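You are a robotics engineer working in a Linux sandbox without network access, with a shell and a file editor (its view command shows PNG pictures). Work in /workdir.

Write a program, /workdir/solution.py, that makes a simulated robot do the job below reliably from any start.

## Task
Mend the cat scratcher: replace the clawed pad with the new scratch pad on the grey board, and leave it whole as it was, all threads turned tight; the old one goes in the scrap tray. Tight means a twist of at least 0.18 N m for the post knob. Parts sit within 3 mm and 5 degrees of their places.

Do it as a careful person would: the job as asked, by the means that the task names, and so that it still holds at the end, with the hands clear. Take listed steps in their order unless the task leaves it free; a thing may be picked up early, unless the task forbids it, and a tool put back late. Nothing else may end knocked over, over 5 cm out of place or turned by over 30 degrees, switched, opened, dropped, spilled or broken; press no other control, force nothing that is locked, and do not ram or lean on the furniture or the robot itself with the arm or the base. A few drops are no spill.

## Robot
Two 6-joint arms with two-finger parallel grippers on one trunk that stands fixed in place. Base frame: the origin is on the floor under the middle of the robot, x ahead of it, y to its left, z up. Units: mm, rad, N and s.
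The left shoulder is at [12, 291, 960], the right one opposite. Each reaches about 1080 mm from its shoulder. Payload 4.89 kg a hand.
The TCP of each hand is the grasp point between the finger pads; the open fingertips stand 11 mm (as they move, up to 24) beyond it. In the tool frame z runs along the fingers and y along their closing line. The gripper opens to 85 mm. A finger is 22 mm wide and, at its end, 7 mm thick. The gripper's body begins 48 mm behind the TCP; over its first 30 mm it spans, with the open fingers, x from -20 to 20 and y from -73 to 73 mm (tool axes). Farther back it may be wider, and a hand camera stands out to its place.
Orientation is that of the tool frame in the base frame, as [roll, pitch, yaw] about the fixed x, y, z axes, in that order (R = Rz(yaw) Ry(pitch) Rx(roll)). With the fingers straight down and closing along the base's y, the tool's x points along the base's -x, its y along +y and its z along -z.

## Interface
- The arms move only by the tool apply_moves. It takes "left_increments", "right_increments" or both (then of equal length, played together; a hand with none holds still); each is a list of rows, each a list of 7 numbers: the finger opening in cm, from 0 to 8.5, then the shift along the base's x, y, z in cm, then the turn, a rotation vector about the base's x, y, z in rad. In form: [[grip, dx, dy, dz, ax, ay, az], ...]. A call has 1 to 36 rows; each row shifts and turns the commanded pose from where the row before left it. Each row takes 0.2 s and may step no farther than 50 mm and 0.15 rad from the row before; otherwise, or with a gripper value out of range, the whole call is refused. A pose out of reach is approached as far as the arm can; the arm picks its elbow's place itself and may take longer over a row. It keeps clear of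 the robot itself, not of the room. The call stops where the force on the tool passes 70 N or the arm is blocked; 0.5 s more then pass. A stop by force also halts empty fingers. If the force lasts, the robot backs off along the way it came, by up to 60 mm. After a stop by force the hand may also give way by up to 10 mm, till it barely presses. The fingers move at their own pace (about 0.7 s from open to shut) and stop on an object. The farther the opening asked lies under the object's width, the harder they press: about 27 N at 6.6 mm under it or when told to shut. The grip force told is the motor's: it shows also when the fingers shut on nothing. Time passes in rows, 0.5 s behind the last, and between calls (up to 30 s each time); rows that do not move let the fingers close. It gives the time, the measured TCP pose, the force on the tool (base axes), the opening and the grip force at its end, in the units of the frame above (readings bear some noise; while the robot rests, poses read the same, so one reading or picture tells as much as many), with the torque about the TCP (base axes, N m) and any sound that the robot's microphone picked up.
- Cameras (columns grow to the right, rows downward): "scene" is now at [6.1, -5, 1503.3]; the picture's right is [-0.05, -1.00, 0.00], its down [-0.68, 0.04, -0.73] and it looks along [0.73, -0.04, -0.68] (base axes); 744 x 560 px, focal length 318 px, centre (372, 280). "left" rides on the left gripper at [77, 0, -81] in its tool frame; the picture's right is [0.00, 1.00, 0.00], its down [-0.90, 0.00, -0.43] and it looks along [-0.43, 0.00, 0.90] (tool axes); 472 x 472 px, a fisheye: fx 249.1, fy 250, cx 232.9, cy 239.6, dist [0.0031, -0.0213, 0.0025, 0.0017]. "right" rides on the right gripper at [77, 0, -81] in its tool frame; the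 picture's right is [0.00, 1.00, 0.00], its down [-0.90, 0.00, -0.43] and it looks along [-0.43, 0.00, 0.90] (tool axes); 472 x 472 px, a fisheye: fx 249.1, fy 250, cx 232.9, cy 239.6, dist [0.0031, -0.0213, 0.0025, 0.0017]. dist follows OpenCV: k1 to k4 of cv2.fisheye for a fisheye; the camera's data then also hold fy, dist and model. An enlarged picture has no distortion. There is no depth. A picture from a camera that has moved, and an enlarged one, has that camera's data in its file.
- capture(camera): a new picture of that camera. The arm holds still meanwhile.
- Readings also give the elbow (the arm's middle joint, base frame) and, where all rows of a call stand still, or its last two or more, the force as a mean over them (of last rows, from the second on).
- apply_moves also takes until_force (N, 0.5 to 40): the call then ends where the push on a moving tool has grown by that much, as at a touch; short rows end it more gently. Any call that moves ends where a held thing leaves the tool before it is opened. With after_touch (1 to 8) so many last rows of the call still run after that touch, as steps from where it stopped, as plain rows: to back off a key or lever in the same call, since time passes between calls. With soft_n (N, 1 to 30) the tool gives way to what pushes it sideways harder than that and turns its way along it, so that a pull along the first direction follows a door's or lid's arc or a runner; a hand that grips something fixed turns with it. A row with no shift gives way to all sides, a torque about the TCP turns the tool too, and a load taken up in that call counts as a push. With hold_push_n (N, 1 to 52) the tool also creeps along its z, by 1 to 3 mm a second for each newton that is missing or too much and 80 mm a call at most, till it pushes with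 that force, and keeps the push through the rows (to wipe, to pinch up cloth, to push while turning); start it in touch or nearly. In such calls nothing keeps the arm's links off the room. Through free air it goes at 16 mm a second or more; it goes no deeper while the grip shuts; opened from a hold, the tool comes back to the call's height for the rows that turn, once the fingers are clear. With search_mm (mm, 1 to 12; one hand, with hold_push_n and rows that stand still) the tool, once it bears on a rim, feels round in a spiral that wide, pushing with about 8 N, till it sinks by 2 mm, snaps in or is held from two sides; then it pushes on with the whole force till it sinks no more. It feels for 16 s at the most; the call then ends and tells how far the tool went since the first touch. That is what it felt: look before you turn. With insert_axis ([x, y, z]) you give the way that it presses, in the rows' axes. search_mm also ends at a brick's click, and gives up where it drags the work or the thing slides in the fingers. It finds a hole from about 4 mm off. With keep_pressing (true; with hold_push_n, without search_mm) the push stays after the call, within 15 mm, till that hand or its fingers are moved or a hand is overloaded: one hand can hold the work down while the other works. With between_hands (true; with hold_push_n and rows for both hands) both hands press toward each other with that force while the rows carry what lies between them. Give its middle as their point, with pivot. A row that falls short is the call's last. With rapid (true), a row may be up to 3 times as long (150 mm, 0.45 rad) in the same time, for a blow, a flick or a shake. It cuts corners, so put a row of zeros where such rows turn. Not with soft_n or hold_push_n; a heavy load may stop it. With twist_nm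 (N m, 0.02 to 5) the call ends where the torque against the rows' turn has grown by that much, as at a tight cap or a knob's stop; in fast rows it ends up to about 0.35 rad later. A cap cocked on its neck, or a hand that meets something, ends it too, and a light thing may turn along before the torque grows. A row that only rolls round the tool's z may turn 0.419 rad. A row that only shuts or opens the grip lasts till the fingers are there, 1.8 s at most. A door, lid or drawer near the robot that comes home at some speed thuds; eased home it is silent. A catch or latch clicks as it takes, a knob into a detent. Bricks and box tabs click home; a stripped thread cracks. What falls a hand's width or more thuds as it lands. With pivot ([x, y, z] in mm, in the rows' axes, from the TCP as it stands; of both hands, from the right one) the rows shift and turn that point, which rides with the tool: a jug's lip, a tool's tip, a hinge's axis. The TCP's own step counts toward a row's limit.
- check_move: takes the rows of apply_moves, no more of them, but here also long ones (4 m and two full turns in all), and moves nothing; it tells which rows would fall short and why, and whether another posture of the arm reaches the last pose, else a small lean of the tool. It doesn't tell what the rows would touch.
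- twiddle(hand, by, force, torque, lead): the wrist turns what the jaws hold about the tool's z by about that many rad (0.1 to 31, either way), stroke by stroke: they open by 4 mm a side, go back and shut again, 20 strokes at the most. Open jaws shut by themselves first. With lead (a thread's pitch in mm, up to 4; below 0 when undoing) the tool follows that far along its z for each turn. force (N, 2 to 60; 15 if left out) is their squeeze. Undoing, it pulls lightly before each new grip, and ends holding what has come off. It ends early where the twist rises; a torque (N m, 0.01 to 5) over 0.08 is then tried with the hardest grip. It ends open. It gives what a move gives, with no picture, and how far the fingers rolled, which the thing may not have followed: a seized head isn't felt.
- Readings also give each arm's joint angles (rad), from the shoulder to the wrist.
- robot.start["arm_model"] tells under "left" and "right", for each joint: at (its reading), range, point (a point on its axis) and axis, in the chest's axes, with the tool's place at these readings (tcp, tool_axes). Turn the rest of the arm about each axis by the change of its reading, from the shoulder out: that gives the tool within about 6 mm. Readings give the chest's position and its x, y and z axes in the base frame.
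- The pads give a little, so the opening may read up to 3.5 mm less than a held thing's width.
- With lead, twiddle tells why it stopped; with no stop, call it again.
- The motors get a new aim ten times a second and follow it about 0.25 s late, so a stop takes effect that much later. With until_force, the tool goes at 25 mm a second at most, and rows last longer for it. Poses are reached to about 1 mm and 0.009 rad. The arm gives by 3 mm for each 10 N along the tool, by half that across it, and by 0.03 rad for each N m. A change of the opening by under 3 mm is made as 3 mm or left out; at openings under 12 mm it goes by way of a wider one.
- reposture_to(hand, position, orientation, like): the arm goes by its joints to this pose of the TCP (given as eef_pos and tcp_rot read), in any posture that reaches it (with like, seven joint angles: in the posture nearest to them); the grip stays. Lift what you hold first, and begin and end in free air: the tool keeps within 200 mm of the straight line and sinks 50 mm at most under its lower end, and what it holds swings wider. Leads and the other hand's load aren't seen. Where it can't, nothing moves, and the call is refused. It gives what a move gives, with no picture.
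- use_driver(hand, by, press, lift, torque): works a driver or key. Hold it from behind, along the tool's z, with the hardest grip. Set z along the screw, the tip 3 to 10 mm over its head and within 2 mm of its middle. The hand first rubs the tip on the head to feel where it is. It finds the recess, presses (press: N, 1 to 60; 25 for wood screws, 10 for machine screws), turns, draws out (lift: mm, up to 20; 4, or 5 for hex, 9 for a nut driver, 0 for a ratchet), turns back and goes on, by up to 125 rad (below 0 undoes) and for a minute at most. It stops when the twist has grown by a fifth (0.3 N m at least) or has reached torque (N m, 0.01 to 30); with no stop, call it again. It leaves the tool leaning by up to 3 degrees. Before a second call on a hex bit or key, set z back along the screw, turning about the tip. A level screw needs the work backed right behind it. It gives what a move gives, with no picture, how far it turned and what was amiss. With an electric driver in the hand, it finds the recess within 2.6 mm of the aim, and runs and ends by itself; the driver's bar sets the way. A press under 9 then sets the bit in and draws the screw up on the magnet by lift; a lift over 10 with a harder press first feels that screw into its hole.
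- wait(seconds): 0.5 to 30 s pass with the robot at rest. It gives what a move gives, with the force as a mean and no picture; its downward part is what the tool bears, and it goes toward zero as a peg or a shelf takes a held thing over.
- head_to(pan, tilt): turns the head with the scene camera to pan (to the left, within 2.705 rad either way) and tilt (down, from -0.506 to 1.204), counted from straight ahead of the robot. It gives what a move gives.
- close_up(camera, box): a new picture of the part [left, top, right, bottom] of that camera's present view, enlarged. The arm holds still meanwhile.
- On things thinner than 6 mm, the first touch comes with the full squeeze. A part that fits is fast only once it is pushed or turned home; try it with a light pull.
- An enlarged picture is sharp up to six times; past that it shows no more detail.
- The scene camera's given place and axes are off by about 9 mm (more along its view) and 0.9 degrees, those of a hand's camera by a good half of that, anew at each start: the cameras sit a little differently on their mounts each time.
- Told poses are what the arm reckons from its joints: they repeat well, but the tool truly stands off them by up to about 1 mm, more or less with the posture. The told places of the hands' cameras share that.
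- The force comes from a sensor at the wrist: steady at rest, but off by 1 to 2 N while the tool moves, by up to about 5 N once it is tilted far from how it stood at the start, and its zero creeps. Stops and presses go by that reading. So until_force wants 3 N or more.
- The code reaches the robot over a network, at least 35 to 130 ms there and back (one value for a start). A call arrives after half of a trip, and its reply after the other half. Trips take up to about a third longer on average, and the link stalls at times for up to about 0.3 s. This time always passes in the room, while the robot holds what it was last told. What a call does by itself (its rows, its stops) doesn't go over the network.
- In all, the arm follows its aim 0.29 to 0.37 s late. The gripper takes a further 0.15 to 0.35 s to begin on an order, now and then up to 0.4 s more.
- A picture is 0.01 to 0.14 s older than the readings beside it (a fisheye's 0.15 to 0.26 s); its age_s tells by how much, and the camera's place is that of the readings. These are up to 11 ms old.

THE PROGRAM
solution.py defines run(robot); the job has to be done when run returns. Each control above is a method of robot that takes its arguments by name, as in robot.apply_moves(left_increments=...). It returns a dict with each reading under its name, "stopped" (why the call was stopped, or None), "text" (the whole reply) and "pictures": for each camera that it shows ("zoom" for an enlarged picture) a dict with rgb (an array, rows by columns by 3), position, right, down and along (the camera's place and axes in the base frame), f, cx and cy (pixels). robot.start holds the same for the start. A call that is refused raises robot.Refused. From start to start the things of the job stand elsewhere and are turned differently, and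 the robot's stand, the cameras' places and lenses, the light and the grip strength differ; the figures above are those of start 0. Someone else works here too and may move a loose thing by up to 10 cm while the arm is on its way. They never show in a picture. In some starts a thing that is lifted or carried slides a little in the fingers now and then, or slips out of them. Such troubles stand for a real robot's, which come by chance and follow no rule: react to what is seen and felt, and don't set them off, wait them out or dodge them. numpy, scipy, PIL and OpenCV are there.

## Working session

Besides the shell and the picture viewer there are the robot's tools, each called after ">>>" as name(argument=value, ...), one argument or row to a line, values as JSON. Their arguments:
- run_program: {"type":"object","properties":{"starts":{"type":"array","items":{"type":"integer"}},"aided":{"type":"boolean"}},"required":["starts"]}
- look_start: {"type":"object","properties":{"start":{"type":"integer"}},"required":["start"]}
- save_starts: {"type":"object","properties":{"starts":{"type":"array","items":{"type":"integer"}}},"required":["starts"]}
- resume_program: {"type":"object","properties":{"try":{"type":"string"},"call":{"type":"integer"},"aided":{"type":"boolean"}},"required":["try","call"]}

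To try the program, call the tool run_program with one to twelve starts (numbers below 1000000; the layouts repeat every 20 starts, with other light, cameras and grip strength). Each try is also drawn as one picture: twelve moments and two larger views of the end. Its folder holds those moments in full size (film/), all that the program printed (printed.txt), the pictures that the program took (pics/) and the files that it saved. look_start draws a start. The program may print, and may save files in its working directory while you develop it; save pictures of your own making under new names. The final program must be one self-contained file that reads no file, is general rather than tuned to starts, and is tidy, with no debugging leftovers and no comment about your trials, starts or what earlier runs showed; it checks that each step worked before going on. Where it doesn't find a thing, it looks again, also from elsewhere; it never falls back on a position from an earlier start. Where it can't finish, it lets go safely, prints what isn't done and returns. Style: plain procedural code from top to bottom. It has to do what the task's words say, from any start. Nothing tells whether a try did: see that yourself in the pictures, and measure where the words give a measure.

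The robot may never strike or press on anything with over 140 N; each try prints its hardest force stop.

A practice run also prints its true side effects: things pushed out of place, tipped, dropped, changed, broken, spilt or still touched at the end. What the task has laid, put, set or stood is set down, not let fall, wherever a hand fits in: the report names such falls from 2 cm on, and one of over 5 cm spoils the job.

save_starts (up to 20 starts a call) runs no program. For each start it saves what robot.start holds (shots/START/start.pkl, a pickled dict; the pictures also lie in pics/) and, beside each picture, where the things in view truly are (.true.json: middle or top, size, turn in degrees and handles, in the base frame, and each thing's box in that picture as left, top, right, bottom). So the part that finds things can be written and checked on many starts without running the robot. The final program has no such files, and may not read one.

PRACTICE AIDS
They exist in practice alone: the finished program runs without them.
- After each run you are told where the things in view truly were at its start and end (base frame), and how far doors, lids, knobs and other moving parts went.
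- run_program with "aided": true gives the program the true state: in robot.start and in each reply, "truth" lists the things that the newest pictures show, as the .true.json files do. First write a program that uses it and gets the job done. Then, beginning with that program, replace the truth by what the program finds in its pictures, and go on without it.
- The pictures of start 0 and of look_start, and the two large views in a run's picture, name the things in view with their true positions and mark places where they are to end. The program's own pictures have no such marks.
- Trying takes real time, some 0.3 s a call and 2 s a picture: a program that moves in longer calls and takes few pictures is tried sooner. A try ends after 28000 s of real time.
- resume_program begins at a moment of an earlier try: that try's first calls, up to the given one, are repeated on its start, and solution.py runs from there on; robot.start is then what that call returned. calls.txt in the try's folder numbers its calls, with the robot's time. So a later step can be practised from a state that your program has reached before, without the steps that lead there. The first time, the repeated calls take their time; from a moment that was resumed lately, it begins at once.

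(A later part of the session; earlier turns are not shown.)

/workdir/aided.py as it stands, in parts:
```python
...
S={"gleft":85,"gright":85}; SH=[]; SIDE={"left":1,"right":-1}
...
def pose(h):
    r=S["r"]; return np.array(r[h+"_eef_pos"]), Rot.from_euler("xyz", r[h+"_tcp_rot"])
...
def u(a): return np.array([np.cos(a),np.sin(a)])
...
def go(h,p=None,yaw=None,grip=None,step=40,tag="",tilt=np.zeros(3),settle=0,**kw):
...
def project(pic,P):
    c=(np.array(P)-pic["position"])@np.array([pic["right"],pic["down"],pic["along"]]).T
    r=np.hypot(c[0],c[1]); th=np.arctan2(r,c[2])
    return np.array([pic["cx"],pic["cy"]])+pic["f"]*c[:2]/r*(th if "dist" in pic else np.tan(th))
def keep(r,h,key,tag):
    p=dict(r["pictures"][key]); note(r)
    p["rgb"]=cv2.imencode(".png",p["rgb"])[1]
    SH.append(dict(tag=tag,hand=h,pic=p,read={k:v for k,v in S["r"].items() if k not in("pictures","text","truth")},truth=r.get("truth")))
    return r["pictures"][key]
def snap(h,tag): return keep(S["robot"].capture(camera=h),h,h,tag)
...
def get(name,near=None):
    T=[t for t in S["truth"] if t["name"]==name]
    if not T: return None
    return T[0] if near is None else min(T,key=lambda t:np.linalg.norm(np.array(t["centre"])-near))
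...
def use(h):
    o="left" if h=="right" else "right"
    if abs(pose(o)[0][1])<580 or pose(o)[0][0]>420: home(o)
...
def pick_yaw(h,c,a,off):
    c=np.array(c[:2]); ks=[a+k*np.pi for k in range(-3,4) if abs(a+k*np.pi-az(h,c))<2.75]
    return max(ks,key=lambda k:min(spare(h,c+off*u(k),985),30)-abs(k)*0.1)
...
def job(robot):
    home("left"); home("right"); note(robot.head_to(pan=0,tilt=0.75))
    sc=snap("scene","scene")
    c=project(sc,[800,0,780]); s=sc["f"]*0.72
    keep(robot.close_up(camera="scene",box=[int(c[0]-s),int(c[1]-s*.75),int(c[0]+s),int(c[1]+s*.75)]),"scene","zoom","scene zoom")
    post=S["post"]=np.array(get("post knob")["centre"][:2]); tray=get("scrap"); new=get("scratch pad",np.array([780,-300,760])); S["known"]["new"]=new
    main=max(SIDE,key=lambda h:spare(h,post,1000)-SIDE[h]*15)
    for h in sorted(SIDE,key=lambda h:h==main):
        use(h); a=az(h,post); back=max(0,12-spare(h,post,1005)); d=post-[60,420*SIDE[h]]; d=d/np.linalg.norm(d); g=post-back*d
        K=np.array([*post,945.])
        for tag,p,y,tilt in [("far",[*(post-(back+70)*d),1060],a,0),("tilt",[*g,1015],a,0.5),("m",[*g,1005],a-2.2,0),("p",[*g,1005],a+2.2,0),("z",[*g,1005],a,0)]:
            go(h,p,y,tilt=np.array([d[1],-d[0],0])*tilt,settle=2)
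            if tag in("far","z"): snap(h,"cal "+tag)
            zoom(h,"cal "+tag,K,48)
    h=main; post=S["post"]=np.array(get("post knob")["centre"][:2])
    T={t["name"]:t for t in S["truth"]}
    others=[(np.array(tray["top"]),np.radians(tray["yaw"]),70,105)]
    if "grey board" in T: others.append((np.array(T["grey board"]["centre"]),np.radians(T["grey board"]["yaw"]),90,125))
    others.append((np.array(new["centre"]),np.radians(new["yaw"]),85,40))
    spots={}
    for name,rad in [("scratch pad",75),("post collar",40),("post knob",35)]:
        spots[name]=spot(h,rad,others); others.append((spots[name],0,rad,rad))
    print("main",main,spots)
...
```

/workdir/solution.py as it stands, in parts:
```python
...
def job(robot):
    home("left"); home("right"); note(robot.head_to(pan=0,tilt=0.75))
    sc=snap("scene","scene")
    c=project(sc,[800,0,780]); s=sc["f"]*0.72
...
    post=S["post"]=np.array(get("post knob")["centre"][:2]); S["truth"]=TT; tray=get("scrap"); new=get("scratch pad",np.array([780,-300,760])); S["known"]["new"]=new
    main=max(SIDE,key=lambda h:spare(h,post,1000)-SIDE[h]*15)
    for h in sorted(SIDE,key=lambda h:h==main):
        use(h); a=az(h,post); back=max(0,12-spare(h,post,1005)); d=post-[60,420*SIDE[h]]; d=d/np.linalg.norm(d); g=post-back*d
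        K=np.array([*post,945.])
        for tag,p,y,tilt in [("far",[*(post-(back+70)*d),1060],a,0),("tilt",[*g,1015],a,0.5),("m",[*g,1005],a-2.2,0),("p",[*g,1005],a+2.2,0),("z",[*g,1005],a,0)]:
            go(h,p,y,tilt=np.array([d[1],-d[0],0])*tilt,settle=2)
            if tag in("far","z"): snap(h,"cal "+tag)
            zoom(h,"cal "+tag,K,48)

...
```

```bash
cd /workdir; cat runs/010*/printed.txt | cut -c1-200
```

```text
   WALL wait 1.1 sim 411.6
   WALL snap 1.8 sim 411.6
   WALL zoom 2.3 sim 411.6
   WALL scene 2.8 sim 411.6
   WALL wait5 7.8 sim 417.3
   WALL free 10.6 sim 420.0
 t 422.8 stop stopped in row 11 (right hand): the force on the tool changed by as much as was asked; the pos [722.1, -62.5, 966.9] F [-0.6, 0.0, 1.3] M [-0.04, -0.08, -0.03] w 37.6 gf 26.6
   WALL touch 25.6 sim 422.8
   WALL go 34.0 sim 425.3
   WALL back 36.8 sim 428.3
grip t 430.0 stop  pos [727.7, -62.1, 967.1] F [-0.4, 2.4, 0.6] M [0.05, -0.12, -0.01] w 37.6 gf 26.8
   WALL grip 47.3 sim 430.0
stroke t 433.8 stop  pos [727.5, -62.3, 966.1] F [0.2, 0.3, 3.1] M [0.04, -0.12, 0.03] w 37.6 gf 27.0
-2.486570282801856 [('base', 844.0, -87.0), ('llar', 927.0, -83.0), ('knob', 956.0, -44.0)]
   WALL stroke 85.6 sim 433.8
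   WALL back 93.8 sim 440.2
grip t 441.8 stop  pos [727.6, -62.4, 966.4] F [-0.3, -0.1, 0.5] M [-0.08, -0.05, 0.01] w 37.3 gf 26.7
   WALL grip 106.6 sim 441.8
stroke t 445.3 stop  pos [727.4, -62.3, 965.3] F [-0.6, -0.8, 2.8] M [0.06, -0.05, 0.03] w 37.3 gf 27.1
-2.4905894682820438 [('base', 844.0, -87.0), ('llar', 927.0, -83.0), ('knob', 955.0, -6.0)]
   WALL stroke 146.1 sim 445.3
   WALL back 156.5 sim 451.6
grip t 453.1 stop  pos [727.8, -62.5, 964.9] F [-0.4, -0.5, 0.6] M [-0.03, -0.07, 0.0] w 38.0 gf 26.7
   WALL grip 166.3 sim 453.1
stroke t 456.7 stop  pos [728.0, -62.2, 964.0] F [-0.7, -0.4, 0.5] M [0.01, -0.12, 0.03] w 38.0 gf 26.8
-2.487592653589793 [('base', 844.0, -87.0), ('llar', 927.0, -83.0), ('knob', 954.0, 33.0)]
   WALL stroke 202.7 sim 456.7
   WALL back 211.8 sim 463.0
grip t 464.5 stop  pos [727.8, -62.5, 963.5] F [0.1, 2.4, 0.2] M [0.04, -0.12, -0.01] w 37.6 gf 26.5
   WALL grip 222.2 sim 464.5
stroke t 468.4 stop  pos [727.8, -62.2, 962.0] F [-0.1, 2.3, -0.1] M [0.03, -0.04, 0.02] w 37.6 gf 26.5
-2.4885754678711085 [('base', 844.0, -87.0), ('llar', 927.0, -83.0), ('knob', 952.0, 72.0)]
   WALL stroke 263.3 sim 468.4
   WALL back 274.3 sim 474.9
grip t 476.6 stop  pos [727.2, -62.4, 962.6] F [-0.6, -0.1, 1.1] M [0.02, -0.13, -0.02] w 37.6 gf 26.6
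   WALL grip 286.4 sim 476.6
stroke t 480.4 stop  pos [727.9, -63.0, 961.6] F [1.6, 0.3, 2.2] M [0.04, 0.0, 0.01] w 37.6 gf 26.9
-2.485603839006134 [('base', 844.0, -88.0), ('llar', 927.0, -84.0), ('knob', 951.0, 112.0)]
   WALL stroke 340.6 sim 480.4
   WALL back 353.0 sim 486.8
grip t 488.4 stop  pos [728.1, -62.8, 962.0] F [-0.9, -2.8, -0.1] M [0.04, -0.11, 0.02] w 37.6 gf 27.0
   WALL grip 365.0 sim 488.4
stroke t 491.9 stop  pos [728.2, -62.8, 961.0] F [-0.7, 0.1, 0.0] M [-0.03, -0.11, 0.02] w 37.6 gf 27.1
-2.492600616831295 [('base', 844.0, -88.0), ('llar', 927.0, -84.0), ('knob', 950.0, 150.0)]
   WALL stroke 403.5 sim 491.9
   WALL back 410.2 sim 498.2
grip t 499.7 stop  pos [727.5, -62.6, 960.3] F [-0.8, -2.8, 0.2] M [0.04, -0.11, -0.04] w 38.0 gf 26.4
   WALL grip 418.8 sim 499.7
2.91 None [0.01, -0.09, -0.01] [-1.0, -2.7, 0.2] [('base', 844.0, -88.0), ('llar', 927.0, -84.0), ('knob', 950.0, 139.0)]
2.72 None [-0.03, -0.06, 0.01] [-0.6, 0.0, -0.1] [('base', 844.0, -88.0), ('llar', 927.0, -84.0), ('knob', 950.0, 128.0)]
2.52 None [0.05, -0.06, 0.0] [-0.2, -0.2, 0.4] [('base', 844.0, -88.0), ('llar', 927.0, -84.0), ('knob', 950.0, 116.0)]
2.31 None [-0.03, -0.14, -0.01] [-0.9, 0.2, 0.5] [('base', 844.0, -88.0), ('llar', 927.0, -84.0), ('knob', 950.0, 105.0)]
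2.12 None [-0.01, -0.02, -0.01] [0.1, 0.2, 0.5] [('base', 844.0, -88.0), ('llar', 927.0, -84.0), ('knob', 950.0, 94.0)]
1.92 None [-0.07, -0.1, -0.01] [-0.3, 0.5, 0.5] [('base', 844.0, -88.0), ('llar', 927.0, -84.0), ('knob', 950.0, 82.0)]
1.71 None [0.04, -0.06, 0.02] [2.6, -0.2, 0.1] [('base', 844.0, -88.0), ('llar', 927.0, -84.0), ('knob', 950.0, 71.0)]
1.51 None [0.03, -0.13, 0.02] [2.1, -0.2, 0.1] [('base', 844.0, -88.0), ('llar', 927.0, -84.0), ('knob', 950.0, 59.0)]
1.31 None [0.01, 0.02, -0.05] [2.2, 0.3, 0.5] [('base', 844.0, -88.0), ('llar', 927.0, -84.0), ('knob', 950.0, 48.0)]
1.12 None [0.04, -0.02, 0.01] [1.2, -0.3, 0.3] [('base', 844.0, -88.0), ('llar', 927.0, -84.0), ('knob', 950.0, 37.0)]
0.91 None [0.07, 0.05, 0.03] [2.3, -0.3, 0.4] [('base', 844.0, -88.0), ('llar', 927.0, -84.0), ('knob', 950.0, 25.0)]
0.72 None [0.08, -0.02, 0.02] [2.2, -0.3, 0.3] [('base', 844.0, -88.0), ('llar', 927.0, -84.0), ('knob', 950.0, 14.0)]
0.52 None [0.07, -0.03, 0.0] [2.2, -0.5, -0.4] [('base', 844.0, -88.0), ('llar', 927.0, -84.0), ('knob', 950.0, 2.0)]
0.32 None [0.06, -0.01, 0.0] [3.0, -0.5, 0.3] [('base', 844.0, -88.0), ('llar', 927.0, -84.0), ('knob', 950.0, -9.0)]
0.12 None [0.08, -0.03, 0.01] [0.0, -2.4, 0.3] [('base', 844.0, -88.0), ('llar', 927.0, -84.0), ('knob', 950.0, -20.0)]
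-0.09 None [0.14, -0.09, 0.02] [-1.0, -2.7, 0.4] [('base', 844.0, -88.0), ('llar', 927.0, -84.0), ('knob', 950.0, -32.0)]
-0.29 None [0.09, -0.07, 0.02] [-0.9, -2.8, 0.2] [('base', 844.0, -88.0), ('llar', 927.0, -84.0), ('knob', 950.0, -43.0)]
-0.48 None [0.16, -0.07, 0.02] [-1.1, -2.9, 0.2] [('base', 844.0, -88.0), ('llar', 927.0, -84.0), ('knob', 950.0, -55.0)]
-0.69 None [0.11, -0.13, 0.01] [-0.7, -2.5, 0.7] [('base', 844.0, -88.0), ('llar', 927.0, -84.0), ('knob', 950.0, -66.0)]
-0.89 None [-0.07, -0.08, 0.06] [-0.7, -2.7, 0.8] [('base', 845.0, -88.0), ('llar', 927.0, -84.0), ('knob', 950.0, -78.0)]
-1.08 None [0.06, 0.0, 0.17] [-2.6, -1.4, 0.4] [('base', 844.0, -90.0), ('llar', 927.0, -86.0), ('knob', 950.0, -88.0)]
-1.28 None [-0.07, -0.07, 0.13] [-2.7, -0.9, 0.2] [('base', 844.0, -91.0), ('llar', 927.0, -87.0), ('knob', 949.0, -89.0)]
-1.48 None [-0.01, -0.13, 0.2] [0.9, 0.1, 0.2] [('base', 844.0, -93.0), ('llar', 927.0, -89.0), ('knob', 949.0, -100.0)]
-1.67 None [-0.01, -0.27, 0.33] [-2.3, -0.2, 0.3] [('base', 844.0, -93.0), ('llar', 927.0, -89.0), ('knob', 949.0, -109.0)]
-1.87 None [0.0, -0.16, 0.33] [-1.7, -0.6, 0.2] [('base', 844.0, -97.0), ('llar', 927.0, -93.0), ('knob', 949.0, -117.0)]
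-2.08 None [0.03, -0.13, 0.14] [-0.4, -0.1, -3.0] [('base', 844.0, -103.0), ('llar', 927.0, -99.0), ('knob', 949.0, -123.0)]
-2.28 None [-0.11, -0.18, 0.14] [-1.1, -0.1, -2.9] [('base', 844.0, -111.0), ('llar', 927.0, -107.0), ('knob', 949.0, -131.0)]
-2.48 None [0.02, -0.12, 0.1] [-1.5, 0.6, -1.5] [('base', 844.0, -116.0), ('llar', 927.0, -111.0), ('knob', 949.0, -135.0)]
   WALL fine 841.9 sim 536.8
   WALL back 852.6 sim 544.0
grip t 545.7 stop  pos [727.6, -61.9, 959.9] F [0.3, 2.2, 0.9] M [0.06, 0.0, -0.02] w 37.3 gf 26.9
   WALL grip 863.4 sim 545.7
2.94 stopped in row 3 (right hand): the torque grew by the amount asked; the commanded pose is now the measured one [0.07, 0.03, -0.31] [-0.4, -1.2, 0.3] [('base', 844.0, -118.0), ('llar', 927.0, -114
   WALL fine 873.2 sim 546.8
2.92 None [0.04, -0.13, 0.38] [-0.5, -0.1, 0.2] [('base', 844.0, -118.0), ('llar', 927.0, -114.0), ('knob', 949.0, -146.0)]
2.88 None [0.1, -0.11, 0.46] [-0.4, -0.4, 0.0] [('base', 844.0, -120.0), ('llar', 927.0, -115.0), ('knob', 949.0, -147.0)]
2.84 None [0.3, -0.21, 0.13] [-3.1, 1.2, 0.1] [('base', 844.0, -122.0), ('llar', 927.0, -117.0), ('knob', 949.0, -149.0)]
2.8 None [-0.19, 0.07, 0.21] [-1.2, -0.5, 0.8] [('base', 844.0, -123.0), ('llar', 927.0, -119.0), ('knob', 949.0, -151.0)]
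2.76 None [-0.01, 0.06, 0.23] [-2.3, -0.7, 1.8] [('base', 844.0, -124.0), ('llar', 927.0, -120.0), ('knob', 949.0, -152.0)]
2.73 None [-0.1, 0.03, 0.33] [0.0, 0.1, 0.4] [('base', 844.0, -125.0), ('llar', 927.0, -121.0), ('knob', 949.0, -153.0)]
2.68 None [0.07, -0.13, 0.34] [0.2, 0.2, 0.2] [('base', 844.0, -125.0), ('llar', 927.0, -121.0), ('knob', 949.0, -153.0)]
2.64 None [-0.1, -0.03, 0.29] [-0.3, 0.2, 0.3] [('base', 844.0, -125.0), ('llar', 927.0, -121.0), ('knob', 949.0, -153.0)]
2.6 None [-0.14, 0.01, 0.23] [-0.9, 1.1, 0.3] [('base', 844.0, -125.0), ('llar', 927.0, -121.0), ('knob', 949.0, -153.0)]
2.56 None [0.13, -0.17, 0.22] [-0.6, -0.4, 0.1] [('base', 844.0, -125.0), ('llar', 927.0, -121.0), ('knob', 949.0, -153.0)]
2.52 None [-0.13, 0.0, 0.18] [-0.3, 0.2, 0.1] [('base', 844.0, -125.0), ('llar', 927.0, -121.0), ('knob', 949.0, -153.0)]
2.48 None [0.08, -0.05, 0.09] [-1.2, -0.6, 1.4] [('base', 844.0, -125.0), ('llar', 927.0, -121.0), ('knob', 949.0, -153.0)]
   WALL end 1046.7 sim 564.5
```

```bash
cd /workdir; python3 - <<'EOF'
src=open('/workdir/aided.py').read()
src=src[:src.index('    h=main; post=')]
src=src.replace('''    post=S["post"]=np.array(get("post knob")["centre"][:2]); tray''','''    c=project(sc,get("post knob")["centre"]); s=sc["f"]*0.17
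    keep(robot.close_up(camera="scene",box=[int(c[0]-s),int(c[1]-s*.75),int(c[0]+s),int(c[1]+s*.75)]),"scene","zoom","scene knob")
    post=S["post"]=np.array(get("post knob")["centre"][:2]) ; tray''').replace('''keep(robot.close_up(camera="scene",box=[int(c[0]-s),int(c[1]-s*.75),int(c[0]+s),int(c[1]+s*.75)]),"scene","zoom","scene zoom")''','''keep(robot.close_up(camera="scene",box=[int(c[0]-s),int(c[1]-s*.75),int(c[0]+s),int(c[1]+s*.75)]),"scene","zoom","scene zoom"); TT=S["truth"]''').replace(' ; tray','; S["truth"]=TT; tray')
src+='''
    h=main; y5=np.radians(get("scratch pad",np.array([*post,905]))["yaw"]); a=pick_yaw(h,post,y5,35)
    go(h,[*(post+35*u(a)),1000],a,settle=2); snap(h,"stack")
    use("right"); c=np.array(new["centre"],float); go("right",[*pose("right")[0][:2],1010]); a=pick_yaw("right",c,np.radians(new["yaw"]),35)
    go("right",[*(c[:2]+35*u(a)),1000],a,settle=2); snap("right","new high")
    go("right",[*(c[:2]+35*u(a)),860],a,settle=2); snap("right","new low")
    c=np.array(tray["top"]); go("left",[*c[:2],1000],0,settle=2); snap("left","tray")
'''
open('/workdir/solution.py','w').write(src)
EOF
```

```text
(no output)
```

>>> run_program(
  starts=[15,17,3,9,14,11,22,24,26,33,38,56],
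  aided=true,
)

```text
start 15: the program ran to its end; ended at 70 s after 40 calls; force stops 0; side effects: none; picture: runs/011_start15/film.png
truly, at the start (base frame, mm): scratcher base middle [705.0, 11.0, 844.0], turned -111.0 degrees; scratch pad middle [705.0, 11.0, 785.0], turned -171.0 degrees; scratch pad middle [705.0, 11.0, 815.0], turned -81.0 degrees; scratch pad middle [705.0, 11.0, 845.0], turned -171.0 degrees; scratch pad middle [697.0, -304.0, 761.0], turned -69.0 degrees; scratch pad middle [705.0, 11.0, 905.0], turned 179.0 degrees; post collar middle [705.0, 11.0, 927.0], turned -111.0 degrees; post knob middle [705.0, 11.0, 949.0], turned -111.0 degrees; clawed pad middle [705.0, 11.0, 875.0], turned -91.0 degrees; scrap top [735.0, 330.0, 744.0], turned -73.0 degrees; grey board middle [802.0, -320.0, 743.0], turned -91.0 degrees
truly, at the end (base frame, mm): scratcher base middle [705.0, 11.0, 844.0], turned -111.0 degrees; scratch pad middle [705.0, 11.0, 785.0], turned -171.0 degrees; scratch pad middle [705.0, 11.0, 815.0], turned -81.0 degrees; scratch pad middle [705.0, 11.0, 845.0], turned -171.0 degrees; scratch pad middle [697.0, -304.0, 761.0], turned -69.0 degrees; scratch pad middle [705.0, 11.0, 905.0], turned 179.0 degrees; post collar middle [705.0, 11.0, 927.0], turned -111.0 degrees; post knob middle [705.0, 11.0, 949.0], turned -111.0 degrees; clawed pad middle [705.0, 11.0, 875.0], turned -91.0 degrees; scrap top [735.0, 330.0, 744.0], turned -73.0 degrees; grey board middle [802.0, -320.0, 743.0], turned -91.0 degrees; scrap tray middle [735.0, 330.0, 757.0], turned -73.0 degrees; scratcher leaflet middle [1038.0, 49.0, 873.0], turned -91.0 degrees

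start 17: the program ran to its end; ended at 71 s after 40 calls; force stops 0; side effects: none; picture: runs/011_start17/film.png
truly, at the start (base frame, mm): scratcher base middle [774.0, -3.0, 844.0], turned -72.0 degrees; scratch pad middle [774.0, -3.0, 785.0], turned -132.0 degrees; scratch pad middle [774.0, -3.0, 815.0], turned -42.0 degrees; scratch pad middle [774.0, -3.0, 845.0], turned -132.0 degrees; scratch pad middle [673.0, -278.0, 761.0], turned 172.0 degrees; scratch pad middle [774.0, -3.0, 905.0], turned -142.0 degrees; post collar middle [774.0, -3.0, 927.0], turned -72.0 degrees; post knob middle [774.0, -3.0, 949.0], turned -72.0 degrees; clawed pad middle [774.0, -3.0, 875.0], turned -52.0 degrees; scrap top [739.0, 321.0, 744.0], turned -94.0 degrees; scrap tray middle [739.0, 321.0, 757.0], turned -94.0 degrees
truly, at the end (base frame, mm): scratcher base middle [774.0, -3.0, 844.0], turned -72.0 degrees; scratch pad middle [774.0, -3.0, 785.0], turned -132.0 degrees; scratch pad middle [774.0, -3.0, 815.0], turned -42.0 degrees; scratch pad middle [774.0, -3.0, 845.0], turned -132.0 degrees; scratch pad middle [673.0, -278.0, 761.0], turned 172.0 degrees; scratch pad middle [774.0, -3.0, 905.0], turned -142.0 degrees; post collar middle [774.0, -3.0, 927.0], turned -72.0 degrees; post knob middle [774.0, -3.0, 949.0], turned -72.0 degrees; clawed pad middle [774.0, -3.0, 875.0], turned -52.0 degrees; scrap top [739.0, 321.0, 744.0], turned -94.0 degrees; grey board middle [799.0, -292.0, 743.0], turned -91.0 degrees; scrap tray middle [739.0, 321.0, 757.0], turned -94.0 degrees

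start 3: the program ran to its end; ended at 70 s after 40 calls; force stops 0; side effects: none; picture: runs/011_start3/film.png
truly, at the start (base frame, mm): scratcher base middle [791.0, -93.0, 844.0], turned -99.0 degrees; scratch pad middle [791.0, -93.0, 785.0], turned -159.0 degrees; scratch pad middle [791.0, -93.0, 815.0], turned -69.0 degrees; scratch pad middle [791.0, -93.0, 845.0], turned -159.0 degrees; scratch pad middle [788.0, -384.0, 761.0], turned -35.0 degrees; scratch pad middle [791.0, -93.0, 905.0], turned -169.0 degrees; post collar middle [791.0, -93.0, 927.0], turned -99.0 degrees; post knob middle [791.0, -93.0, 949.0], turned -99.0 degrees; clawed pad middle [791.0, -93.0, 875.0], turned -79.0 degrees; scrap top [840.0, 189.0, 744.0], turned -80.0 degrees
truly, at the end (base frame, mm): scratcher base middle [791.0, -93.0, 844.0], turned -99.0 degrees; scratch pad middle [791.0, -93.0, 785.0], turned -159.0 degrees; scratch pad middle [791.0, -93.0, 815.0], turned -69.0 degrees; scratch pad middle [791.0, -93.0, 845.0], turned -159.0 degrees; scratch pad middle [788.0, -384.0, 761.0], turned -35.0 degrees; scratch pad middle [791.0, -93.0, 905.0], turned -169.0 degrees; post collar middle [791.0, -93.0, 927.0], turned -99.0 degrees; post knob middle [791.0, -93.0, 949.0], turned -99.0 degrees; clawed pad middle [791.0, -93.0, 875.0], turned -79.0 degrees; scrap top [840.0, 189.0, 744.0], turned -80.0 degrees; grey board middle [864.0, -392.0, 743.0], turned -88.0 degrees; scrap tray middle [840.0, 189.0, 757.0], turned -80.0 degrees; scratcher leaflet middle [1124.0, -53.0, 873.0], turned -76.0 degrees

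start 9: the program ran to its end; ended at 71 s after 40 calls; force stops 0; side effects: none; picture: runs/011_start9/film.png
truly, at the start (base frame, mm): scratcher base middle [796.0, -74.0, 844.0], turned -119.0 degrees; scratch pad middle [796.0, -74.0, 785.0], turned -179.0 degrees; scratch pad middle [796.0, -74.0, 815.0], turned -89.0 degrees; scratch pad middle [796.0, -74.0, 845.0], turned -179.0 degrees; scratch pad middle [767.0, -378.0, 761.0], turned 88.0 degrees; scratch pad middle [796.0, -74.0, 905.0], turned 171.0 degrees; post collar middle [796.0, -74.0, 927.0], turned -119.0 degrees; post knob middle [796.0, -74.0, 949.0], turned -119.0 degrees; clawed pad middle [796.0, -74.0, 875.0], turned -99.0 degrees; scrap top [819.0, 283.0, 744.0], turned -70.0 degrees; scrap tray middle [819.0, 283.0, 757.0], turned -70.0 degrees
truly, at the end (base frame, mm): scratcher base middle [796.0, -74.0, 844.0], turned -119.0 degrees; scratch pad middle [796.0, -74.0, 785.0], turned -179.0 degrees; scratch pad middle [796.0, -74.0, 815.0], turned -89.0 degrees; scratch pad middle [796.0, -74.0, 845.0], turned -179.0 degrees; scratch pad middle [767.0, -378.0, 761.0], turned 88.0 degrees; scratch pad middle [796.0, -74.0, 905.0], turned 171.0 degrees; post collar middle [796.0, -74.0, 927.0], turned -119.0 degrees; post knob middle [796.0, -74.0, 949.0], turned -119.0 degrees; clawed pad middle [796.0, -74.0, 875.0], turned -99.0 degrees; scrap top [819.0, 283.0, 744.0], turned -70.0 degrees; grey board middle [797.0, -361.0, 743.0], turned -73.0 degrees; scrap tray middle [819.0, 283.0, 757.0], turned -70.0 degrees; scratcher leaflet middle [1093.0, -3.0, 873.0], turned -80.0 degrees

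start 14: the program ran to its end; ended at 70 s after 40 calls; force stops 0; side effects: none; picture: runs/011_start14/film.png
truly, at the start (base frame, mm): scratcher base middle [820.0, -21.0, 844.0], turned -102.0 degrees; scratch pad middle [820.0, -21.0, 785.0], turned -162.0 degrees; scratch pad middle [820.0, -21.0, 815.0], turned -72.0 degrees; scratch pad middle [820.0, -21.0, 845.0], turned -162.0 degrees; scratch pad middle [813.0, -301.0, 761.0], turned -111.0 degrees; scratch pad middle [820.0, -21.0, 905.0], turned -172.0 degrees; post collar middle [820.0, -21.0, 927.0], turned -102.0 degrees; post knob middle [820.0, -21.0, 949.0], turned -102.0 degrees; clawed pad middle [820.0, -21.0, 875.0], turned -82.0 degrees; scrap top [791.0, 334.0, 744.0], turned -90.0 degrees
truly, at the end (base frame, mm): scratcher base middle [820.0, -21.0, 844.0], turned -102.0 degrees; scratch pad middle [820.0, -21.0, 785.0], turned -162.0 degrees; scratch pad middle [820.0, -21.0, 815.0], turned -72.0 degrees; scratch pad middle [820.0, -21.0, 845.0], turned -162.0 degrees; scratch pad middle [813.0, -301.0, 761.0], turned -111.0 degrees; scratch pad middle [820.0, -21.0, 905.0], turned -172.0 degrees; post collar middle [820.0, -21.0, 927.0], turned -102.0 degrees; post knob middle [820.0, -21.0, 949.0], turned -102.0 degrees; clawed pad middle [820.0, -21.0, 875.0], turned -82.0 degrees; scrap top [791.0, 334.0, 744.0], turned -90.0 degrees; grey board middle [774.0, -280.0, 743.0], turned -89.0 degrees; scrap tray middle [791.0, 334.0, 757.0], turned -90.0 degrees; scratcher leaflet middle [1085.0, 26.0, 873.0], turned -96.0 degrees
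SHORT right [ 854.65938241  -16.12894147 1000.        ] [ 840.5  -18.4 1001.6] rm can: row 2 (row 2: joint 3 at its end (1 is at the shoulder); short by 14.0 mm and 0.07 rad)
right joints allow a turn about the tool's z of: [2.793, -3.142]
chest position: [0.1, 0.1, 959.8]
chest axes: [[1.0, 0.0, 0.0001], [0.0, 1.0, 0.0001], [-0.0001, -0.0001, 1.0]]
head pan, tilt: [0.0, 0.75]

start 11: the program ran to its end; ended at 83 s after 41 calls; force stops 0; side effects: none; picture: runs/011_start11/film.png
truly, at the start (base frame, mm): scratcher base middle [831.0, 54.0, 844.0], turned -103.0 degrees; scratch pad middle [831.0, 54.0, 785.0], turned -163.0 degrees; scratch pad middle [831.0, 54.0, 815.0], turned -73.0 degrees; scratch pad middle [831.0, 54.0, 845.0], turned -163.0 degrees; scratch pad middle [797.0, -292.0, 761.0], turned -144.0 degrees; scratch pad middle [831.0, 54.0, 905.0], turned -173.0 degrees; post collar middle [831.0, 54.0, 927.0], turned -103.0 degrees; post knob middle [831.0, 54.0, 949.0], turned -103.0 degrees; clawed pad middle [831.0, 54.0, 875.0], turned -83.0 degrees; scrap top [834.0, 339.0, 744.0], turned -60.0 degrees
truly, at the end (base frame, mm): scratcher base middle [831.0, 54.0, 844.0], turned -103.0 degrees; scratch pad middle [831.0, 54.0, 785.0], turned -163.0 degrees; scratch pad middle [831.0, 54.0, 815.0], turned -73.0 degrees; scratch pad middle [831.0, 54.0, 845.0], turned -163.0 degrees; scratch pad middle [797.0, -292.0, 761.0], turned -144.0 degrees; scratch pad middle [831.0, 54.0, 905.0], turned -173.0 degrees; post collar middle [831.0, 54.0, 927.0], turned -103.0 degrees; post knob middle [831.0, 54.0, 949.0], turned -103.0 degrees; clawed pad middle [831.0, 54.0, 875.0], turned -83.0 degrees; scrap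 top [834.0, 339.0, 744.0], turned -60.0 degrees; grey board middle [819.0, -253.0, 743.0], turned -94.0 degrees; scrap tray middle [834.0, 339.0, 757.0], turned -60.0 degrees; scratcher leaflet middle [1089.0, 12.0, 873.0], turned -87.0 degrees

start 22: the program ran to its end; ended at 78 s after 41 calls; force stops 0; side effects: none; picture: runs/011_start22/film.png
truly, at the start (base frame, mm): scratcher base middle [737.0, 68.0, 844.0], turned -103.0 degrees; scratch pad middle [737.0, 68.0, 785.0], turned -163.0 degrees; scratch pad middle [737.0, 68.0, 815.0], turned -73.0 degrees; scratch pad middle [737.0, 68.0, 845.0], turned -163.0 degrees; scratch pad middle [783.0, -283.0, 761.0], turned 179.0 degrees; scratch pad middle [737.0, 68.0, 905.0], turned -173.0 degrees; post collar middle [737.0, 68.0, 927.0], turned -103.0 degrees; post knob middle [737.0, 68.0, 949.0], turned -103.0 degrees; clawed pad middle [737.0, 68.0, 875.0], turned -83.0 degrees; scrap top [828.0, 316.0, 744.0], turned -112.0 degrees
truly, at the end (base frame, mm): scratcher base middle [737.0, 68.0, 844.0], turned -103.0 degrees; scratch pad middle [737.0, 68.0, 785.0], turned -163.0 degrees; scratch pad middle [737.0, 68.0, 815.0], turned -73.0 degrees; scratch pad middle [737.0, 68.0, 845.0], turned -163.0 degrees; scratch pad middle [783.0, -283.0, 761.0], turned 179.0 degrees; scratch pad middle [737.0, 68.0, 905.0], turned -173.0 degrees; post collar middle [737.0, 68.0, 927.0], turned -103.0 degrees; post knob middle [737.0, 68.0, 949.0], turned -103.0 degrees; clawed pad middle [737.0, 68.0, 875.0], turned -83.0 degrees; scrap top [828.0, 316.0, 744.0], turned -112.0 degrees; grey board middle [773.0, -267.0, 743.0], turned -77.0 degrees; scrap tray middle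 [828.0, 316.0, 757.0], turned -112.0 degrees; scratcher leaflet middle [1067.0, -105.0, 873.0], turned -86.0 degrees

start 24: the program ran to its end; ended at 77 s after 42 calls; force stops 0; side effects: none; picture: runs/011_start24/film.png
truly, at the start (base frame, mm): scratcher base middle [765.0, 42.0, 844.0], turned -115.0 degrees; scratch pad middle [765.0, 42.0, 785.0], turned -175.0 degrees; scratch pad middle [765.0, 42.0, 815.0], turned -85.0 degrees; scratch pad middle [765.0, 42.0, 845.0], turned -175.0 degrees; scratch pad middle [672.0, -302.0, 761.0], turned 35.0 degrees; scratch pad middle [765.0, 42.0, 905.0], turned 175.0 degrees; post collar middle [765.0, 42.0, 927.0], turned -115.0 degrees; post knob middle [765.0, 42.0, 949.0], turned -115.0 degrees; clawed pad middle [765.0, 42.0, 875.0], turned -95.0 degrees; scrap top [789.0, 291.0, 744.0], turned -77.0 degrees
truly, at the end (base frame, mm): scratcher base middle [765.0, 42.0, 844.0], turned -115.0 degrees; scratch pad middle [765.0, 42.0, 785.0], turned -175.0 degrees; scratch pad middle [765.0, 42.0, 815.0], turned -85.0 degrees; scratch pad middle [765.0, 42.0, 845.0], turned -175.0 degrees; scratch pad middle [672.0, -302.0, 761.0], turned 35.0 degrees; scratch pad middle [765.0, 42.0, 905.0], turned 175.0 degrees; post collar middle [765.0, 42.0, 927.0], turned -115.0 degrees; post knob middle [765.0, 42.0, 949.0], turned -115.0 degrees; clawed pad middle [765.0, 42.0, 875.0], turned -95.0 degrees; scrap top [789.0, 291.0, 744.0], turned -77.0 degrees; grey board middle [794.0, -311.0, 743.0], turned -92.0 degrees; scrap tray middle [789.0, 291.0, 757.0], turned -77.0 degrees; scratcher leaflet middle [1081.0, -89.0, 873.0], turned -97.0 degrees

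start 26: the program ran to its end; ended at 71 s after 40 calls; force stops 0; side effects: none; picture: runs/011_start26/film.png
truly, at the start (base frame, mm): scratcher base middle [778.0, -50.0, 844.0], turned -67.0 degrees; scratch pad middle [778.0, -50.0, 785.0], turned -127.0 degrees; scratch pad middle [778.0, -50.0, 815.0], turned -37.0 degrees; scratch pad middle [778.0, -50.0, 845.0], turned -127.0 degrees; scratch pad middle [781.0, -371.0, 761.0], turned -150.0 degrees; scratch pad middle [778.0, -50.0, 905.0], turned -137.0 degrees; post collar middle [778.0, -50.0, 927.0], turned -67.0 degrees; post knob middle [778.0, -50.0, 949.0], turned -67.0 degrees; clawed pad middle [778.0, -50.0, 875.0], turned -47.0 degrees; scrap top [725.0, 252.0, 744.0], turned -87.0 degrees; grey board middle [773.0, -375.0, 743.0], turned -104.0 degrees; scrap tray middle [725.0, 252.0, 757.0], turned -87.0 degrees
truly, at the end (base frame, mm): scratcher base middle [778.0, -50.0, 844.0], turned -67.0 degrees; scratch pad middle [778.0, -50.0, 785.0], turned -127.0 degrees; scratch pad middle [778.0, -50.0, 815.0], turned -37.0 degrees; scratch pad middle [778.0, -50.0, 845.0], turned -127.0 degrees; scratch pad middle [781.0, -371.0, 761.0], turned -150.0 degrees; scratch pad middle [778.0, -50.0, 905.0], turned -137.0 degrees; post collar middle [778.0, -50.0, 927.0], turned -67.0 degrees; post knob middle [778.0, -50.0, 949.0], turned -67.0 degrees; clawed pad middle [778.0, -50.0, 875.0], turned -47.0 degrees; scrap top [725.0, 252.0, 744.0], turned -87.0 degrees; grey board middle [773.0, -375.0, 743.0], turned -104.0 degrees; scrap tray middle [725.0, 252.0, 757.0], turned -87.0 degrees; scratcher leaflet middle [1081.0, -50.0, 873.0], turned -100.0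 degrees

start 33: the program ran to its end; ended at 78 s after 42 calls; force stops 0; side effects: none; picture: runs/011_start33/film.png
truly, at the start (base frame, mm): scratcher base middle [774.0, 64.0, 844.0], turned -78.0 degrees; scratch pad middle [774.0, 64.0, 785.0], turned -138.0 degrees; scratch pad middle [774.0, 64.0, 815.0], turned -48.0 degrees; scratch pad middle [774.0, 64.0, 845.0], turned -138.0 degrees; scratch pad middle [810.0, -249.0, 761.0], turned -18.0 degrees; scratch pad middle [774.0, 64.0, 905.0], turned -148.0 degrees; post collar middle [774.0, 64.0, 927.0], turned -78.0 degrees; post knob middle [774.0, 64.0, 949.0], turned -78.0 degrees; clawed pad middle [774.0, 64.0, 875.0], turned -58.0 degrees; scrap top [763.0, 310.0, 744.0], turned -69.0 degrees; scrap tray middle [763.0, 310.0, 757.0], turned -69.0 degrees
truly, at the end (base frame, mm): scratcher base middle [774.0, 64.0, 844.0], turned -78.0 degrees; scratch pad middle [774.0, 64.0, 785.0], turned -138.0 degrees; scratch pad middle [774.0, 64.0, 815.0], turned -48.0 degrees; scratch pad middle [774.0, 64.0, 845.0], turned -138.0 degrees; scratch pad middle [810.0, -249.0, 761.0], turned -18.0 degrees; scratch pad middle [774.0, 64.0, 905.0], turned -148.0 degrees; post collar middle [774.0, 64.0, 927.0], turned -78.0 degrees; post knob middle [774.0, 64.0, 949.0], turned -78.0 degrees; clawed pad middle [774.0, 64.0, 875.0], turned -58.0 degrees; scrap top [763.0, 310.0, 744.0], turned -69.0 degrees; grey board middle [784.0, -238.0, 743.0], turned -86.0 degrees; scrap tray middle [763.0, 310.0, 757.0], turned -69.0 degrees; scratcher leaflet middle [1064.0, 13.0, 873.0], turned -88.0 degrees

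start 38: the program ran to its end; ended at 81 s after 41 calls; force stops 0; side effects: none; picture: runs/011_start38/film.png
truly, at the start (base frame, mm): scratcher base middle [766.0, 74.0, 844.0], turned -66.0 degrees; scratch pad middle [766.0, 74.0, 785.0], turned -126.0 degrees; scratch pad middle [766.0, 74.0, 815.0], turned -36.0 degrees; scratch pad middle [766.0, 74.0, 845.0], turned -126.0 degrees; scratch pad middle [756.0, -239.0, 761.0], turned 103.0 degrees; scratch pad middle [766.0, 74.0, 905.0], turned -136.0 degrees; post collar middle [766.0, 74.0, 927.0], turned -66.0 degrees; post knob middle [766.0, 74.0, 949.0], turned -66.0 degrees; clawed pad middle [766.0, 74.0, 875.0], turned -46.0 degrees; scrap top [768.0, 357.0, 744.0], turned -83.0 degrees; grey board middle [749.0, -213.0, 743.0], turned -90.0 degrees
truly, at the end (base frame, mm): scratcher base middle [766.0, 74.0, 844.0], turned -66.0 degrees; scratch pad middle [766.0, 74.0, 785.0], turned -126.0 degrees; scratch pad middle [766.0, 74.0, 815.0], turned -36.0 degrees; scratch pad middle [766.0, 74.0, 845.0], turned -126.0 degrees; scratch pad middle [756.0, -239.0, 761.0], turned 103.0 degrees; scratch pad middle [766.0, 74.0, 905.0], turned -136.0 degrees; post collar middle [766.0, 74.0, 927.0], turned -66.0 degrees; post knob middle [766.0, 74.0, 949.0], turned -66.0 degrees; clawed pad middle [766.0, 74.0, 875.0], turned -46.0 degrees; scrap top [768.0, 357.0, 744.0], turned -83.0 degrees; grey board middle [749.0, -213.0, 743.0], turned -90.0 degrees; scrap tray middle [768.0, 357.0, 757.0], turned -83.0 degrees; scratcher leaflet middle [1028.0, 108.0, 873.0], turned -88.0 degrees

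start 56: the program ran to its end; ended at 76 s after 40 calls; force stops 0; side effects: none; picture: runs/011_start56/film.png
truly, at the start (base frame, mm): scratcher base middle [765.0, 17.0, 844.0], turned -114.0 degrees; scratch pad middle [765.0, 17.0, 785.0], turned -174.0 degrees; scratch pad middle [765.0, 17.0, 815.0], turned -84.0 degrees; scratch pad middle [765.0, 17.0, 845.0], turned -174.0 degrees; scratch pad middle [780.0, -274.0, 761.0], turned -9.0 degrees; scratch pad middle [765.0, 17.0, 905.0], turned 176.0 degrees; post collar middle [765.0, 17.0, 927.0], turned -114.0 degrees; post knob middle [765.0, 17.0, 949.0], turned -114.0 degrees; clawed pad middle [765.0, 17.0, 875.0], turned -94.0 degrees; scrap top [787.0, 329.0, 744.0], turned -114.0 degrees
truly, at the end (base frame, mm): scratcher base middle [765.0, 17.0, 844.0], turned -114.0 degrees; scratch pad middle [765.0, 17.0, 785.0], turned -174.0 degrees; scratch pad middle [765.0, 17.0, 815.0], turned -84.0 degrees; scratch pad middle [765.0, 17.0, 845.0], turned -174.0 degrees; scratch pad middle [780.0, -274.0, 761.0], turned -9.0 degrees; scratch pad middle [765.0, 17.0, 905.0], turned 176.0 degrees; post collar middle [765.0, 17.0, 927.0], turned -114.0 degrees; post knob middle [765.0, 17.0, 949.0], turned -114.0 degrees; clawed pad middle [765.0, 17.0, 875.0], turned -94.0 degrees; scrap top [787.0, 329.0, 744.0], turned -114.0 degrees; grey board middle [795.0, -254.0, 743.0], turned -84.0 degrees; scrap tray middle [787.0, 329.0, 757.0], turned -114.0 degrees; scratcher leaflet middle [1076.0, -115.0, 873.0], turned -81.0 degrees
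```

```bash
cd /workdir; ls -d --time-style=full-iso -l runs/011*/printed.txt runs/011*/solution.py | cut -c30-; cat runs/011*/printed.txt | cut -c1-150 | head
```

```text
 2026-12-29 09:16:48.474798533 +0000 runs/011_start11/printed.txt
 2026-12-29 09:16:48.133514414 +0000 runs/011_start11/solution.py
 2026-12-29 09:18:55.778835433 +0000 runs/011_start14/printed.txt
 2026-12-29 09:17:47.789791469 +0000 runs/011_start14/solution.py
 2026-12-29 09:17:51.305905858 +0000 runs/011_start15/printed.txt
 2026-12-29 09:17:50.645810365 +0000 runs/011_start15/solution.py
 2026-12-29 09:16:50.398829439 +0000 runs/011_start17/printed.txt
 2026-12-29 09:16:49.992129794 +0000 runs/011_start17/solution.py
 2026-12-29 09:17:16.960464140 +0000 runs/011_start22/printed.txt
 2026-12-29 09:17:16.584000089 +0000 runs/011_start22/solution.py
 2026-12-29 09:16:50.386122961 +0000 runs/011_start24/printed.txt
 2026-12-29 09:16:49.989701470 +0000 runs/011_start24/solution.py
 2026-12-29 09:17:17.245611454 +0000 runs/011_start26/printed.txt
 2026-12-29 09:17:16.881333462 +0000 runs/011_start26/solution.py
 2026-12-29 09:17:49.011986910 +0000 runs/011_start3/printed.txt
 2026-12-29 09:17:48.044818429 +0000 runs/011_start3/solution.py
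 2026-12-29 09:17:49.854832282 +0000 runs/011_start33/printed.txt
 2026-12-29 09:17:49.215955694 +0000 runs/011_start33/solution.py
 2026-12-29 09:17:18.190830768 +0000 runs/011_start38/printed.txt
 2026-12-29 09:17:17.848829423 +0000 runs/011_start38/solution.py
 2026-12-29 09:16:50.813759048 +0000 runs/011_start56/printed.txt
 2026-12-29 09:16:50.465437119 +0000 runs/011_start56/solution.py
 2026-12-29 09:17:20.014830855 +0000 runs/011_start9/printed.txt
 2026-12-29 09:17:19.668419165 +0000 runs/011_start9/solution.py
SHORT right [ 854.65938241  -16.12894147 1000.        ] [ 840.5  -18.4 1001.6] rm can: row 2 (row 2: joint 3 at its end (1 is at the shoulder); short 
right joints allow a turn about the tool's z of: [2.793, -3.142]
chest position: [0.1, 0.1, 959.8]
chest axes: [[1.0, 0.0, 0.0001], [0.0, 1.0, 0.0001], [-0.0001, -0.0001, 1.0]]
head pan, tilt: [0.0, 0.75]
```

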